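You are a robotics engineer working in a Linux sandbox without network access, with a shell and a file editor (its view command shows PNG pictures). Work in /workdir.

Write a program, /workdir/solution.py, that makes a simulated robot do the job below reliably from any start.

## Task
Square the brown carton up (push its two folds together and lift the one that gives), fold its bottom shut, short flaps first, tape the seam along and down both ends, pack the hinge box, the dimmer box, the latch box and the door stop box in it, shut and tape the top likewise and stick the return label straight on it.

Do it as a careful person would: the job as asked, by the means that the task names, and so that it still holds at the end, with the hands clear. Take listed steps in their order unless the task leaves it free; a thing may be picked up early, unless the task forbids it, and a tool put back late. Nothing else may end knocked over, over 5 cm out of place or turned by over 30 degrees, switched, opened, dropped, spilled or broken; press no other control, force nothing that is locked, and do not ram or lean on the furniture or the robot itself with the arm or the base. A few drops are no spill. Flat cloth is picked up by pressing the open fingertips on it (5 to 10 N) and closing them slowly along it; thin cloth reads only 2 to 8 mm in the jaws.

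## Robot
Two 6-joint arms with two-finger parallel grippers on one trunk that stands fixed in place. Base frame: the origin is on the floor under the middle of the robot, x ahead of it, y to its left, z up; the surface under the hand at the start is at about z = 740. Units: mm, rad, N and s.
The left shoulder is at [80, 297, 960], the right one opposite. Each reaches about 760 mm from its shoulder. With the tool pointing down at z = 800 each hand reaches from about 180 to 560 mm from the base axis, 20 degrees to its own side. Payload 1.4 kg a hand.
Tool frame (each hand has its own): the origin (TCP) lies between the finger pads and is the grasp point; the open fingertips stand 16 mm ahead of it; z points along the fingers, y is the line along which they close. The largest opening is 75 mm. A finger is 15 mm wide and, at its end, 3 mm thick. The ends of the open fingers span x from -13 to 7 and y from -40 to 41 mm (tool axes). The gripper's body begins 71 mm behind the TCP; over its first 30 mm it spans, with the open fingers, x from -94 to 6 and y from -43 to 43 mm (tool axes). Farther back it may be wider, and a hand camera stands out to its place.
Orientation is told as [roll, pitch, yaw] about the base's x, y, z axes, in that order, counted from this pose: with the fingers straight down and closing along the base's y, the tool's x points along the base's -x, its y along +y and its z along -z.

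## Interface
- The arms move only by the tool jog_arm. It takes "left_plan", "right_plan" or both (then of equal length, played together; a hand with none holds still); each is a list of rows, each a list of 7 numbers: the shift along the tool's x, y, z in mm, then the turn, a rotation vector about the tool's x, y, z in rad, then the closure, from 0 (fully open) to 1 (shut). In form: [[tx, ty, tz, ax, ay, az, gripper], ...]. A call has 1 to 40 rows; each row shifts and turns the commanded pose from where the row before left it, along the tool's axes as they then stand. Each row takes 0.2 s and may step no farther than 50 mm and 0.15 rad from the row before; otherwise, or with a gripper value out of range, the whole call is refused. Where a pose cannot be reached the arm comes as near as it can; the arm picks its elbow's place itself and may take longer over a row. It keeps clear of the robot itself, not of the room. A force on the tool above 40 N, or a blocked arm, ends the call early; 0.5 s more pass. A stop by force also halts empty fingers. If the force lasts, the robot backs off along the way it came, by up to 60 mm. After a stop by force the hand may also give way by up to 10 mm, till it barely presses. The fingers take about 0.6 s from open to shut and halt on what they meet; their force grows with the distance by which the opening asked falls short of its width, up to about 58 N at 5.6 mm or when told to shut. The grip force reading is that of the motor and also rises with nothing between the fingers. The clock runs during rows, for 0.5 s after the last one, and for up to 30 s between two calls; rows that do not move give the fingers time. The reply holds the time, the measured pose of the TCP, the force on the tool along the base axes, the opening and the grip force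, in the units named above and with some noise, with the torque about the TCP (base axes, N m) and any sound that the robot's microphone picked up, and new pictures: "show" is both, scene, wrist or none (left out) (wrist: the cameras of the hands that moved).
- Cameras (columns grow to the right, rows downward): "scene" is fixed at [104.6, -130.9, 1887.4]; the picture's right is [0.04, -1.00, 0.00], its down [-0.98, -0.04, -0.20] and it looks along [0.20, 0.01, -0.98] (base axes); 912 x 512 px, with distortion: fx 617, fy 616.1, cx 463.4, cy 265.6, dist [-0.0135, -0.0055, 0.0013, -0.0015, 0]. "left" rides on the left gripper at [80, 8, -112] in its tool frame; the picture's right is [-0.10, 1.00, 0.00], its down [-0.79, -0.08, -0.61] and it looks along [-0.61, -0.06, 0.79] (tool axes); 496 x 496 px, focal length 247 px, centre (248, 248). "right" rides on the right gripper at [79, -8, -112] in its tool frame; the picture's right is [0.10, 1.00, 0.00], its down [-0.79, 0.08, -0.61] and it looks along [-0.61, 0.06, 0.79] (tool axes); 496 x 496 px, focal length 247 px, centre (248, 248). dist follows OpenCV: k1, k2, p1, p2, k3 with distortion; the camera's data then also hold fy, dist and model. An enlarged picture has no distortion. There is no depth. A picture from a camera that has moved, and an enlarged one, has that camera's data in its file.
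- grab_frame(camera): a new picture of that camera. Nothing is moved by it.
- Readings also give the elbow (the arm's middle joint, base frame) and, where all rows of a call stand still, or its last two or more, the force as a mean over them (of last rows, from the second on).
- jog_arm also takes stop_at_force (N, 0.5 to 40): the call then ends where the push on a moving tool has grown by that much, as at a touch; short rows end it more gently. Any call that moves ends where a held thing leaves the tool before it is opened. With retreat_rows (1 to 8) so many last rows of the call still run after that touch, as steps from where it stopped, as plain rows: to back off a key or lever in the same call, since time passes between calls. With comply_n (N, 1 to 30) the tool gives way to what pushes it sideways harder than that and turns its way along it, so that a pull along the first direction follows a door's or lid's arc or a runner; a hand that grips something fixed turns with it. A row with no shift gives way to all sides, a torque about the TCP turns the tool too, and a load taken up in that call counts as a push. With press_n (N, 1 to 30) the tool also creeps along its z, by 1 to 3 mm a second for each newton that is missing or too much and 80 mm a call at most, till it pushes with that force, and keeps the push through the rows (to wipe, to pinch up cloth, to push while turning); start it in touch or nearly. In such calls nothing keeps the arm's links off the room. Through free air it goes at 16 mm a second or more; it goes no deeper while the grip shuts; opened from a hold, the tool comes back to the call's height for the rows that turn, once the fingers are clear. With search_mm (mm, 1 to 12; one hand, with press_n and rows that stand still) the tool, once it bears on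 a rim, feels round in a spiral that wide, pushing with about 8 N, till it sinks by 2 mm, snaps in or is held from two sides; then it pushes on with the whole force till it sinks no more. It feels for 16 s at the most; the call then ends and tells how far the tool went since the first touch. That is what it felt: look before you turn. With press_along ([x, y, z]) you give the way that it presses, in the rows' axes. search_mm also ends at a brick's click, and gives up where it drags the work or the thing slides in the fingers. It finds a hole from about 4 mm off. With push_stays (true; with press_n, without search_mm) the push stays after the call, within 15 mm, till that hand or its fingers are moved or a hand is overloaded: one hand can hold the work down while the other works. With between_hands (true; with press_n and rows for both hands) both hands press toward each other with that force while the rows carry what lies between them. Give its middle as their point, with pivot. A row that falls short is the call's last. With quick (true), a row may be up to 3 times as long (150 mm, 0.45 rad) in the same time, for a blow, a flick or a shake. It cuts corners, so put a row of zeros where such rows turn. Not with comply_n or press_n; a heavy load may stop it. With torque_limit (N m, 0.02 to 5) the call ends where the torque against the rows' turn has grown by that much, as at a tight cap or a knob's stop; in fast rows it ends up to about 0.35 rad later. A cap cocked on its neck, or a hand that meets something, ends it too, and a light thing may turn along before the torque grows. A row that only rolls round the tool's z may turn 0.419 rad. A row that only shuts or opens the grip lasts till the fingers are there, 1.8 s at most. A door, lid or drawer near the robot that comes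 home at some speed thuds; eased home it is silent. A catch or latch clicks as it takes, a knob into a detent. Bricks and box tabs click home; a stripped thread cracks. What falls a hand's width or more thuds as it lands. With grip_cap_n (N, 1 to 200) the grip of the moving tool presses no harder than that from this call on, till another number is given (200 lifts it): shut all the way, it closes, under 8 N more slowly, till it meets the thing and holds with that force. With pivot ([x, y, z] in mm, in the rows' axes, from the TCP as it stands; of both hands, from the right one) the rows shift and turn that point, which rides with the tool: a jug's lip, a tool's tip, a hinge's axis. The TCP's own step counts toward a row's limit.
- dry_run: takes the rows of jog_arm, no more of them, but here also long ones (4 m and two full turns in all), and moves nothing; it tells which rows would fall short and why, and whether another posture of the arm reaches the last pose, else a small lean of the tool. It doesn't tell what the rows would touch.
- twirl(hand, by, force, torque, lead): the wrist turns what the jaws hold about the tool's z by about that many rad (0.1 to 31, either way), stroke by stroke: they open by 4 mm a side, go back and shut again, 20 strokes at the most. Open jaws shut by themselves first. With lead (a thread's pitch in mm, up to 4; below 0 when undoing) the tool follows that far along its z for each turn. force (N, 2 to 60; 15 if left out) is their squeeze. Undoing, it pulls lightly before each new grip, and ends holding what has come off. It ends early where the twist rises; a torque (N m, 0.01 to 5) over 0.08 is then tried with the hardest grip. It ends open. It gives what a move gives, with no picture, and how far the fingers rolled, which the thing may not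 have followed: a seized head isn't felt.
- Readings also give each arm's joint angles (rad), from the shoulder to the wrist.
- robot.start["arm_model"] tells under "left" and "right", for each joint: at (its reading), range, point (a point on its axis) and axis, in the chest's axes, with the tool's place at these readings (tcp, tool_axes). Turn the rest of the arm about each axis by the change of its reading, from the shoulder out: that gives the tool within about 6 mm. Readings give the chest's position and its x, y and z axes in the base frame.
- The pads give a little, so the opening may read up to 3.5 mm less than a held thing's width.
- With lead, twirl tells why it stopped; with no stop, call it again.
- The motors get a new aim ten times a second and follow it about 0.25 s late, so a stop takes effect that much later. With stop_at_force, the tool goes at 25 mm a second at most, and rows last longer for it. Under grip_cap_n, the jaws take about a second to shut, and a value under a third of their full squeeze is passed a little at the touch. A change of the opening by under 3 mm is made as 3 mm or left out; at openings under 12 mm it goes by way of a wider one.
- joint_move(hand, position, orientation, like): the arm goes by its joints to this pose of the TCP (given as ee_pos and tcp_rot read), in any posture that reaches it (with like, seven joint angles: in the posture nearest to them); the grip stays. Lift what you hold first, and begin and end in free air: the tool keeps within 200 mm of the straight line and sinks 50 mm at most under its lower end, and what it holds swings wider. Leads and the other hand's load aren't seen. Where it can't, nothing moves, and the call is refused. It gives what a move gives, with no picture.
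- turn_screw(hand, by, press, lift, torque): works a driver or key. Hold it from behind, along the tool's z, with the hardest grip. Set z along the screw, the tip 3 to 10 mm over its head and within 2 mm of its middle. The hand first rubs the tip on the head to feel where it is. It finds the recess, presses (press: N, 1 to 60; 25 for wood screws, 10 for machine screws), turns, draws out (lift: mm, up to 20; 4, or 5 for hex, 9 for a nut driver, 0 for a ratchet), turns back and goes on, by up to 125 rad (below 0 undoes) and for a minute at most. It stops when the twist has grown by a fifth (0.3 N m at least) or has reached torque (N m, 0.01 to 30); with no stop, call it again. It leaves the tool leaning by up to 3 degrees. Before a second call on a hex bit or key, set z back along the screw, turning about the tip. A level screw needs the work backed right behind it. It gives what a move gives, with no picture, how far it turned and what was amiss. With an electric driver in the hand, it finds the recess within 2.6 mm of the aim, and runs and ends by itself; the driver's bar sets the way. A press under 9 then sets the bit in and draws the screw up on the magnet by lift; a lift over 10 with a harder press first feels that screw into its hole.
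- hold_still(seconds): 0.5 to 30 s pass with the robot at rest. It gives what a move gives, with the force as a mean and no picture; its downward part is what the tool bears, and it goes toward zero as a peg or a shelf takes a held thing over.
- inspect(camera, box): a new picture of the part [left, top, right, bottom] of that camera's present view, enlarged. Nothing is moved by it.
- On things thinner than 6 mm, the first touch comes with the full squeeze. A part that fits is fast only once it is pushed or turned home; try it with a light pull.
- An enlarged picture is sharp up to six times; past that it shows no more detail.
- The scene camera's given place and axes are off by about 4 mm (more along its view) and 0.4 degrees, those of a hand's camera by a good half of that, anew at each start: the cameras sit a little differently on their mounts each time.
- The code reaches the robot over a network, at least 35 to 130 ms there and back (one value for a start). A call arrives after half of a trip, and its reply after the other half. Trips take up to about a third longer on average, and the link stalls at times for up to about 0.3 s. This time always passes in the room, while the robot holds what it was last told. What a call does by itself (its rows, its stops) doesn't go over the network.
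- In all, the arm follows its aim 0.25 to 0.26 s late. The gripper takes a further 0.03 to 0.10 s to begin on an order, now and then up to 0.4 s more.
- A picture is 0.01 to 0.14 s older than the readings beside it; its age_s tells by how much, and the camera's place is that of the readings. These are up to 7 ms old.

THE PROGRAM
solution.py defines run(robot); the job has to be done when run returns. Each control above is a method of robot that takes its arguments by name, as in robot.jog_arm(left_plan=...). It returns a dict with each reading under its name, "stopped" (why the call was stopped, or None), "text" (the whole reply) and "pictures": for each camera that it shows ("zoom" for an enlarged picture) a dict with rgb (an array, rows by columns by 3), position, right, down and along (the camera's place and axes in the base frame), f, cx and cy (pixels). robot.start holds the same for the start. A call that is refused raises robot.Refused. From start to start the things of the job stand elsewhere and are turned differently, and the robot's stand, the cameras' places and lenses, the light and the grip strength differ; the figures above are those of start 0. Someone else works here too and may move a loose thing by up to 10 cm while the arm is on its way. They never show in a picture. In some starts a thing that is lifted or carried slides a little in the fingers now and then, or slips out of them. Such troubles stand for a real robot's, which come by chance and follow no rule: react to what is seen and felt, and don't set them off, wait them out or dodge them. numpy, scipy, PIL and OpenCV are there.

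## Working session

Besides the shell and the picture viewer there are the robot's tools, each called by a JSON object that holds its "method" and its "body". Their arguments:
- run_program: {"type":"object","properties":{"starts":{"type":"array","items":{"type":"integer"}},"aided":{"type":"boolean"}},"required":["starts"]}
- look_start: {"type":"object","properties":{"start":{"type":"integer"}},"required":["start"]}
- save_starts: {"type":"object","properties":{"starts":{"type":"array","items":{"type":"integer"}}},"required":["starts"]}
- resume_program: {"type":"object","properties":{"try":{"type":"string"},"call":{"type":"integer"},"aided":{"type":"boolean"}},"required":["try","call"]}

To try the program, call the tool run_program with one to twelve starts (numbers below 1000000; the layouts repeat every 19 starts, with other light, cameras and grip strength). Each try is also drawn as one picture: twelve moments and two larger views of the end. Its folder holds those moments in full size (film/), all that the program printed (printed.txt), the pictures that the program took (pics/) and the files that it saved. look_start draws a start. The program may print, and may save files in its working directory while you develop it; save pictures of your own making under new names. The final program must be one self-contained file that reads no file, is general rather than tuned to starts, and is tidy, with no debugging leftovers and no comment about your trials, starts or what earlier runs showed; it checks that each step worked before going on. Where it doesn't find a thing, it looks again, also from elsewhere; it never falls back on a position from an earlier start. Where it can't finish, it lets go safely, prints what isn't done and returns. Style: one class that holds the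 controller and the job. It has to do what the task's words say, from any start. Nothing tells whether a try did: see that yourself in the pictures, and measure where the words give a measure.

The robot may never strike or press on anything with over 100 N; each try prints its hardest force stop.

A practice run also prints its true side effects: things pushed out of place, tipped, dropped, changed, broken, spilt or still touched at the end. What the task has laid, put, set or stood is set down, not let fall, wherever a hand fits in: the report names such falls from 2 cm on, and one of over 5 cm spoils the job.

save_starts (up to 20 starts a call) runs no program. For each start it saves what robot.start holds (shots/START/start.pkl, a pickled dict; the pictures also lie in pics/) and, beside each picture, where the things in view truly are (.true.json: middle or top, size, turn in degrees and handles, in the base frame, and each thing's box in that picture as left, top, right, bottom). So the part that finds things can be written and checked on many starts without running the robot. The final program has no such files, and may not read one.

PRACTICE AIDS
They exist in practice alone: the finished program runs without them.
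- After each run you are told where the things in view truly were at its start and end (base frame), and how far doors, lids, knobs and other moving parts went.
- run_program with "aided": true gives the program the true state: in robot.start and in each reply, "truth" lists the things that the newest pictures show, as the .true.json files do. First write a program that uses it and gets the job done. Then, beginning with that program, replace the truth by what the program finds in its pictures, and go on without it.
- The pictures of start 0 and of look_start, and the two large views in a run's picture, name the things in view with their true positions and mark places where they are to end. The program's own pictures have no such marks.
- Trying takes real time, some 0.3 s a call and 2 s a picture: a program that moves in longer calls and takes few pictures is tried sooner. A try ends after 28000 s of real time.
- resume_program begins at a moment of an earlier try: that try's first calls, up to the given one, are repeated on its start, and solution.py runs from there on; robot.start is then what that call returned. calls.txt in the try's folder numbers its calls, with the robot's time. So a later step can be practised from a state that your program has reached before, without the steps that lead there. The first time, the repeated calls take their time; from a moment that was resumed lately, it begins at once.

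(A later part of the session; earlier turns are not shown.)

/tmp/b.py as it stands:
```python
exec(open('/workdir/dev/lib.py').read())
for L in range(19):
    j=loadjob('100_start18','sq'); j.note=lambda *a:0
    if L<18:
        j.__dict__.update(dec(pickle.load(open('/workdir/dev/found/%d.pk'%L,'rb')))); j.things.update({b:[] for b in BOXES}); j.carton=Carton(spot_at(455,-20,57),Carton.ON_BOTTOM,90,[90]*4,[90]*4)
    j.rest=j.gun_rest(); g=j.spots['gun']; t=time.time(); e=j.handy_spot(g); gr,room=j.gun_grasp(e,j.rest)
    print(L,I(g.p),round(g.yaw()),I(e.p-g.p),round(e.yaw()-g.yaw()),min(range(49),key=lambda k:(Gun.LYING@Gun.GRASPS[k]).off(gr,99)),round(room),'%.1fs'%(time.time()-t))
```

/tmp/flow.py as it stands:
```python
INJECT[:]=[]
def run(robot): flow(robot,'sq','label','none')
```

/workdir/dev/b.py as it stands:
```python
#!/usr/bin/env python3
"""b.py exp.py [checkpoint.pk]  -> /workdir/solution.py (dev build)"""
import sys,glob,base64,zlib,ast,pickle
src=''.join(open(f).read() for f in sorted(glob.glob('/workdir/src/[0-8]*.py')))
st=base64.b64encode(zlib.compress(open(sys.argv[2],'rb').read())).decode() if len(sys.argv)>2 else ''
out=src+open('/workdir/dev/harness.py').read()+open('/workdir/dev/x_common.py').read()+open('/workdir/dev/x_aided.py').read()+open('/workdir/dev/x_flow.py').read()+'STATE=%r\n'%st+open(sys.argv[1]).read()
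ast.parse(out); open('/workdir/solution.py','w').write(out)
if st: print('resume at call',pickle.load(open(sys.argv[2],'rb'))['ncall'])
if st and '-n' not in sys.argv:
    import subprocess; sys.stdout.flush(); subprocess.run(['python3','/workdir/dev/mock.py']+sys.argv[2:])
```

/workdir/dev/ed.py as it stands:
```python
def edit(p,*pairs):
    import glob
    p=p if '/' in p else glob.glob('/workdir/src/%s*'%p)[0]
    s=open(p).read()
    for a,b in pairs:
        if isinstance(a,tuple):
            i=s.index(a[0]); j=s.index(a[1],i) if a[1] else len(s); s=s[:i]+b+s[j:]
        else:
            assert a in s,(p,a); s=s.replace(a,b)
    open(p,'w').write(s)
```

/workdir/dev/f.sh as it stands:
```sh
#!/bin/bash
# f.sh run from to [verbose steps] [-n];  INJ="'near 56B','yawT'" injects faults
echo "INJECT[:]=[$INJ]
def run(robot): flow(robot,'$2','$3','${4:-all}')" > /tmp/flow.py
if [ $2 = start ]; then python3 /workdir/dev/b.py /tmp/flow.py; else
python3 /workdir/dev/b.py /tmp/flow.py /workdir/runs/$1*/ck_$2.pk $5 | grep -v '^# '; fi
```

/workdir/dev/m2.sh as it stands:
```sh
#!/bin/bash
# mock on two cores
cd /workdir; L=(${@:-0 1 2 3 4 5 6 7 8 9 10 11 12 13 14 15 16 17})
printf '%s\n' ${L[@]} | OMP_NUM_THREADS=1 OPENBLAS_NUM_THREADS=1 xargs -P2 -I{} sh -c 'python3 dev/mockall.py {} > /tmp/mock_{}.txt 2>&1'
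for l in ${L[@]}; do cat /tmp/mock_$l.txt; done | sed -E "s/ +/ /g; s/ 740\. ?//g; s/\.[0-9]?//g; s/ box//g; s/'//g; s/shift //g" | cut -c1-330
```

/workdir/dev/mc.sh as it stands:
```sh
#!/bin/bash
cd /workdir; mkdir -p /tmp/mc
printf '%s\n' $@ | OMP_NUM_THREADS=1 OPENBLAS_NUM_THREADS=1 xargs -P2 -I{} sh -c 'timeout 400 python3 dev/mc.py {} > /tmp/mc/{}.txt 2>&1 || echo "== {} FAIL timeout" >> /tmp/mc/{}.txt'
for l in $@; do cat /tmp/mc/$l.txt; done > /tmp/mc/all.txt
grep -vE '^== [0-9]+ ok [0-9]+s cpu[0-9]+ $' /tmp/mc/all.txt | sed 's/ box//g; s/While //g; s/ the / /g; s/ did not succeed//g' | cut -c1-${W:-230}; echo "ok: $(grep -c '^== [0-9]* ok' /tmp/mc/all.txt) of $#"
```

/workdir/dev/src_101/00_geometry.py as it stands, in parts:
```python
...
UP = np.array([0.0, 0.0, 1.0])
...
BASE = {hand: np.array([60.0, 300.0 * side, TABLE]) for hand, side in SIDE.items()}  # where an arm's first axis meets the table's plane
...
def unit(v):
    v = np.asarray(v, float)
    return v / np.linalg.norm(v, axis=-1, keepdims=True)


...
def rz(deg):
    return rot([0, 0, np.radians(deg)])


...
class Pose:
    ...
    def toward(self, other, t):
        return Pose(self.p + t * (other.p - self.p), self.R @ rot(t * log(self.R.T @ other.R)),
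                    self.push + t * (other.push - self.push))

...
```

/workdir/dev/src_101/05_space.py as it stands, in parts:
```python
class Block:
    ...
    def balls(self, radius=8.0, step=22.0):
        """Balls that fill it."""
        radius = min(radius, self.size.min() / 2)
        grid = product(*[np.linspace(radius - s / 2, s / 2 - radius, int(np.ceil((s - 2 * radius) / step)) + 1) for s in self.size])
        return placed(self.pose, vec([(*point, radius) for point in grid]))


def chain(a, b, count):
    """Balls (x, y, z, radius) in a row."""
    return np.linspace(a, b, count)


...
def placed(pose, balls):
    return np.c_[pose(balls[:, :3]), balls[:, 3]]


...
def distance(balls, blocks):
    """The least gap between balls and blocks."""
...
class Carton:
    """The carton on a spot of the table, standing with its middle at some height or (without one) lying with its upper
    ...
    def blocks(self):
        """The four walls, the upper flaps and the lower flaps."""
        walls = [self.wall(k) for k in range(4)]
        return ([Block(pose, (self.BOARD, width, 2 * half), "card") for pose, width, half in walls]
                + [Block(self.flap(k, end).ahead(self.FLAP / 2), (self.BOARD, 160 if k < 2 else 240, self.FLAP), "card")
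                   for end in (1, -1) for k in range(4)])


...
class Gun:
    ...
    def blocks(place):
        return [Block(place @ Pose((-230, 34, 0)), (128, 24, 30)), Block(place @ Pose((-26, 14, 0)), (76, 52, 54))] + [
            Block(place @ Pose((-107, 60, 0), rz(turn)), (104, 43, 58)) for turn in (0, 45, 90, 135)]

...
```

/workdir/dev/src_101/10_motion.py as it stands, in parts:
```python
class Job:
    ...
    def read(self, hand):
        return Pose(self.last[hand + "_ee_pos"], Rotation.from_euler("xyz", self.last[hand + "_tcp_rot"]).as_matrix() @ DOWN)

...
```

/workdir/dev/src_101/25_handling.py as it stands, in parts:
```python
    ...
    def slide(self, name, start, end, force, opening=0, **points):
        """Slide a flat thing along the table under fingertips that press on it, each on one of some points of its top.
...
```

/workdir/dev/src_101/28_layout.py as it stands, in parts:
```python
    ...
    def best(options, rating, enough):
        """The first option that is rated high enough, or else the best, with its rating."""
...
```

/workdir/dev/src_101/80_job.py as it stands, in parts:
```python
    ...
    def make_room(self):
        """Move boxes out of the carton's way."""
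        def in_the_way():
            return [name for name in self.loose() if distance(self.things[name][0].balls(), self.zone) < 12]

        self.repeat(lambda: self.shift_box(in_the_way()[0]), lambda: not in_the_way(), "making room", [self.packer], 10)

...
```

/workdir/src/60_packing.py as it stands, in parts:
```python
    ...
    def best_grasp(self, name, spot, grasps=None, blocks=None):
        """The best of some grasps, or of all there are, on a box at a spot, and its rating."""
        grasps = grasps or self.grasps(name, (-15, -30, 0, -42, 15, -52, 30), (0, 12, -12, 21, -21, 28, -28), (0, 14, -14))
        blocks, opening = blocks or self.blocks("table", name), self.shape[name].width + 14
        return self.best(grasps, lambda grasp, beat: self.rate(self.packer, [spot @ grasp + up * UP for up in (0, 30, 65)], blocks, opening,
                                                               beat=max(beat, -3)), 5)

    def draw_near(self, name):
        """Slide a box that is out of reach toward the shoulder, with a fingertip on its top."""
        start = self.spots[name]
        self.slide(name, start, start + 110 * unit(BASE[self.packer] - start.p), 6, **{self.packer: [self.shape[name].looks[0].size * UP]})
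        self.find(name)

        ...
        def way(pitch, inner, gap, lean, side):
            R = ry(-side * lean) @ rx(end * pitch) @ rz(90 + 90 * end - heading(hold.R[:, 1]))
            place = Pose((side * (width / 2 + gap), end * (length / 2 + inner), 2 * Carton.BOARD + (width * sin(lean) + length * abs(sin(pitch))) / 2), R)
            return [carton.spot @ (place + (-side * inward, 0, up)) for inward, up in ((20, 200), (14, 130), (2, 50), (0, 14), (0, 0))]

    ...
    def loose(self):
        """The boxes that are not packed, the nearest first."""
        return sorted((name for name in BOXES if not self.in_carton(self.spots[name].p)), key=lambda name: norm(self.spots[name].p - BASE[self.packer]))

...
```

```bash
cd /workdir && cat dev/x_aided.py | cut -c1-220; cat dev/x_flow.py | cut -c1-220 | head -70; grep ' slide' runs/098_start53/notes.txt | cut -c1-80 | sed -n '1p;5p;10p;15p'
```

```text
class Aided(Dev):
    flipped=property(lambda s:s.carton.lower.min()>80)
    def look(s,*a):
        v=Dev.look(s,*a); s.seen={**getattr(s,'seen',{}),**{t['name'].replace('brown carton ',''):t for t in v.truth or []}}; return v
    def play(s,*a,**k): s.seen={}; return Dev.play(s,*a,**k)
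    def true_carton(s,T):
        c=s.carton; K={'left':0,'right':1,'back':3 if s.flipped else 2,'front':2 if s.flipped else 3}; T=dict(T); up,lo=c.upper.copy(),c.lower.copy(); sq=c.square
        if 'brown carton' in T: T['front wall']=T['brown carton']
        for n,t in T.items():
            w=n.split()
            if n in('left wall','right wall','back wall'): sq=t['now'] if (w[0]!='back')!=s.flipped else 180-t['now']
            if w[-1]=='flap': (up if (w[1]=='bottom')!=s.flipped else lo)[K[w[0]]]=t['now']
        def res(x):
            m=Carton(spot_at(*x),c.height,sq,up,lo); r=[(x[2]-c.spot.yaw())*.01]
            for n,t in T.items():
                w=n.split()
                if w[-1]=='wall': r+=list(m.wall(K[w[0]])[0].p-t['centre'])
                if w[-1]=='flap': r+=list(m.flap(K[w[0]],1 if (w[1]=='bottom')!=s.flipped else -1)(0,0,42.5)-t['centre'])
            return r
        o=least_squares(res,[*c.spot.p[:2],c.spot.yaw()]); return Carton(spot_at(*o.x),c.height,sq,up,lo),np.abs(o.fun).max()
    def find_carton(s,*a,**k):
        if MOCK: return 0
        s.check('c%03d'%s.robot.n,True)
        try: return Job.find_carton(s,*a,**k)
        finally:
            e=s.carton; o=' carton #%d %s sq%d sc%d'%(s.robot.n,I([*e.spot.p[:2],e.spot.yaw()]),e.square,s.noted[-1])
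            if s.seen:
                c,bad=s.true_carton(s.seen); d=c.spot.inv()@e.spot; o+=' err%s %s %s%s'%(I([*d.p[:2],d.yaw(),e.square-c.square]),I(c.upper),I(c.lower),' BAD%d'%bad if bad>5 else '')
                if bad>5 or c.spot.off(e.spot,100)>26: print(o)
            open('notes.txt','a').write('#%d'%s.robot.n+o+'\n')
    def find(s,n):
        if MOCK: return 0
        d=Job.find(s,n)
        if d>8: P(' ',n,'moved',d,'#%d'%s.robot.n)
        return d
    def search(s,n,views,*a):
        if MOCK: return True
        r=Job.search(s,n,views,*a); T={t['name'].replace('brown carton ',''):t for v in views for t in v.truth or []}; sc=s.noted[-1]; t=None
        if n=='gun' and 'red tape gun' in T: t=gun_frame(T)@Gun.LYING.inv()
        if n in BOXES and n in T: t=Pose(T[n]['centre'],rz(T[n]['yaw']))
        e=r and t and np.r_[(s.spots[n].p-t.p)[:2],wrap(s.spots[n].yaw()-t.yaw(),180)]
        if (not r and len(a)!=2) or (r and t and abs(e).max()>28): print('  search #%d'%s.robot.n,n,r,'sc%d'%sc,I(e) if r and t else '')
        return r
    def taped(s): return Job.taped(s) if not MOCK else (Job.taped(s),s.carton.upper.min()>85)[1]
    def labelled(s):
        s.nlab=getattr(s,'nlab',0)+1; return Job.labelled(s) if not MOCK else s.nlab>1
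    def span(s): return Job.span(s) if not MOCK else -10*s.robot.n
    def find_all(s,views): Job.find_all(s,views); s.check('found',True)
    def plan_spots(s): Job.plan_spots(s); s.note('spots',*[I([*p.p[:2],p.yaw()]) for p in (s.fold_spot,s.tape_spot,s.pack_spots[0])])
    def still_holds(s,h): return s.carried[h] if MOCK else Job.still_holds(s,h)
    def find_held(s,h):
        if MOCK: return
        s.check('g%03d'%s.robot.n,True)
        try: Job.find_held(s,h)
        finally:
            if s.noted[0]=='held' and (abs(s.noted[1]).max()>9 or s.noted[2]<40): P('  held #%d'%s.robot.n,s.carried[h],*s.noted[1:])
    def find_seam(s):
        if not MOCK: Job.find_seam(s)
        if s.inject('yaw'): s.put_carton(s.carton.moved(s.carton.spot@Pose((94*sin(-6),0,0),rz(-6))))
    def inject(s,key):
        key=key+('T' if s.carton and s.carton.height==Carton.ON_BOTTOM else 'B')
        if key in INJECT: INJECT.remove(key); print('  INJECT',key,s.robot.n); return True
    def note(s,*a):
        Dev.note(s,*a)
        if a[0]=='grasp' and (a[1] or a[2]<0): print('!! grasp',a[1],round(a[2]))
        if a[0]=='near' and a[1]>62 and s.inject('near'): raise Failed('injected')
        if a[0] in ('far','push','roll','turned','keel') and s.inject(' '.join(str(v) for v in a[:2])): raise Failed('injected')
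INJECT=[]
KEYS='start cal sq stand taped0 up packed taped1 home label'.split()
def flow(robot,a,b,verbose='all'):
    s=Aided(robot); S=dict(zip(KEYS[1:],[f for _,f in s.stages()]))
    s.shape={n:next(x for x in SHAPES[n] if (x.looks[0].size==s.shape[n].looks[0].size).all()) for n in s.shape}
    try:
        for k in KEYS[KEYS.index(a)+1:KEYS.index(b)+1]:
            s.verbose=verbose=='all' or k in verbose.split(); S[k](); s.check(k,True); s.note('STAGE '+k)
        print('DONE',b,'#%d'%s.robot.n)
    except Exception as e:
        if MOCK: raise
        print('FAILED in',k,'#%d'%s.robot.n,repr(e),[(f.name,f.lineno) for f in traceback.extract_tb(e.__traceback__)][2:7])
    return s
#495 slide 1 |l e(-3,-1,-7) P(0,0,-6) w0 |r e(0,0,1) P(0,0,0) w75
#499 slide 4 |l e(2,1,-1) P(-2,0,-6) w0 |r e(0,0,1) P(0,0,0) w75
#504 slide 9 |l e(0,0,0) P(-4,-1,-6) w0 |r e(0,0,1) P(0,0,0) w75
#509 slide 13 |l e(0,0,0) P(-4,-1,-6) w0 |r e(0,0,1) P(0,0,0) w75
```

```bash
cd /workdir && cat > /tmp/e.py <<'E'
exec(open('/workdir/dev/ed.py').read())
edit('60',
('''        start = self.spots[name]
        self.slide(name, start, start + 110 * unit(BASE[self.packer] - start.p), 6, **{self.packer: [self.shape[name].looks[0].size * UP]})
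''','''        start, shape, blocks = self.spots[name], self.shape[name], self.blocks("table", name)

        def rating(end, _):
            return min(*[distance(placed(start.toward(end, t), shape.balls), blocks) for t in (0.4, 0.7, 1)], self.best_grasp(name, end)[1])

        ends = (start + far * rz(turn) @ unit(BASE[self.packer] - start.p) for turn, far in product((0, 20, -20, 40, -40), (110, 80, 50)))
        self.slide(name, start, self.best(ends, rating, 5)[0], 6, **{self.packer: [shape.looks[0].size * UP]})
'''))
edit('80',
('''        """Move boxes out of the carton's way."""
        def in_the_way():
            return [name for name in self.loose() if distance(self.things[name][0].balls(), self.zone) < 12]
''','''        """Move boxes out of the carton's way, and away from where it would bar the hand's way to them."""
        standing = [block for spot in self.pack_spots for block in Carton(spot, Carton.ON_BOTTOM).blocks()[:8]]

        def barred(name):
            behind = distance(chain((*self.spots[name].p, 0), (*BASE[self.packer], 0), 20) + (0, 0, 50, 0), standing) < 50
            return behind and self.best_grasp(name, self.spots[name], blocks=standing)[1] < 5

        def in_the_way():
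            return [name for name in self.loose() if distance(self.things[name][0].balls(), self.zone) < 12 or barred(name)]
'''))
E
python3 /tmp/e.py; dev/m2.sh 1 3 6 9 12 15 17; for l in 3 6 15 17; do echo L$l; grep -E ' (slide|shift) ' /tmp/mock/$l/notes.txt | cut -c1-70 | awk '$3==13||$2=="shift"' | uniq; done
```

```text
== 1 868 s, cpu 13 [spots (425,5,22) (455,-20,57) (405,85,18), rest [ 340 -300] 40 14, latch [425 404] -164 15, label 20 32 [-50 50 0] [15 5 15 ]]
== 3 890 s, cpu 14 [spots (425,5,22) (455,-20,57) (415,85,18), door stop [395 478] 28 5, rest [ 360 -300] 50 15, label 20 32 [-50 50 0] [15 5 15 ]]
== 6 912 s, cpu 15 [spots (425,5,22) (455,-20,57) (405,85,18), door stop [422 492] -152 7, rest [ 340 -300] 50 15, latch [425 404] -164 15, label 20 32 [-50 50 0] [15 5 15 ]]
== 9 869 s, cpu 16 [spots (425,5,22) (455,0,57) (405,85,18), rest [ 400 -280] 60 13, door stop [425 404] -164 15, label 20 32 [-50 50 0] [15 5 15 ]]
== 12 899 s, cpu 14 [spots (425,5,22) (455,-20,57) (405,85,18), latch [445 440] -160 7, rest [ 340 -300] 40 15, door stop [425 404] -164 6, label 20 32 [-50 50 0] [15 5 15 ]]
== 15 886 s, cpu 14 [spots (475,5,22) (485,-20,57) (475,85,18), rest [ 420 -300] -50 14, door stop [425 404] -164 15, label 20 32 [-50 50 0] [15 5 15 ]]
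 !! room right -5 call 254
== 17 897 s, cpu 15 [spots (425,5,22) (455,-20,57) (405,85,18), rest [ 340 -300] 50 15, door stop [425 404] -164 15, label 20 32 [-50 50 0] [15 5 15 ]]
L3
#1 shift door stop box [395.5 478.4 740. ] 28.0 5.8 |l e(0,0,0) P(0,0,
L6
#1 shift door stop box [422.  492.5 740. ] -152.0 7.4 |l e(0,0,0) P(0,
#30 slide 13 |l e(0,0,-13) P(4,0,-6) w3 |r e(0,0,0) P(0,0,0) w75
#31 slide 13 |l e(0,0,-13) P(4,0,-6) w3 |r e(0,0,0) P(0,0,0) w75
#347 shift latch box [425.3 404.7 740. ] -164.0 15.0 |l e(0,0,0) P(0,0
L15
#336 slide 13 |l e(-8,-2,-18) P(4,1,-6) w3 |r e(0,0,0) P(0,0,0) w75
#337 slide 13 |l e(-8,-1,-18) P(4,1,-6) w3 |r e(0,0,0) P(0,0,0) w75
#338 shift door stop box [425.3 404.7 740. ] -164.0 15.0 |l e(0,0,0) P
L17
#339 slide 13 |l e(-8,-1,-19) P(4,1,-6) w3 |r e(0,0,0) P(0,0,0) w75
#340 slide 13 |l e(-8,-1,-19) P(4,1,-6) w3 |r e(0,0,0) P(0,0,0) w75
#341 shift door stop box [425.3 404.7 740. ] -164.0 15.0 |l e(0,0,0) P
```

```bash
cd /workdir && dev/f.sh 0 start label none; rm -rf /tmp/w2; (nohup nice -n 19 bash -c 'W=260 dev/mc.sh $(seq 0 59) $(seq 4000 4009) $(seq 5000 5007) $(seq 6000 6007)' > /tmp/mc_out.txt 2>&1 &)
```

```text
(no output)
```

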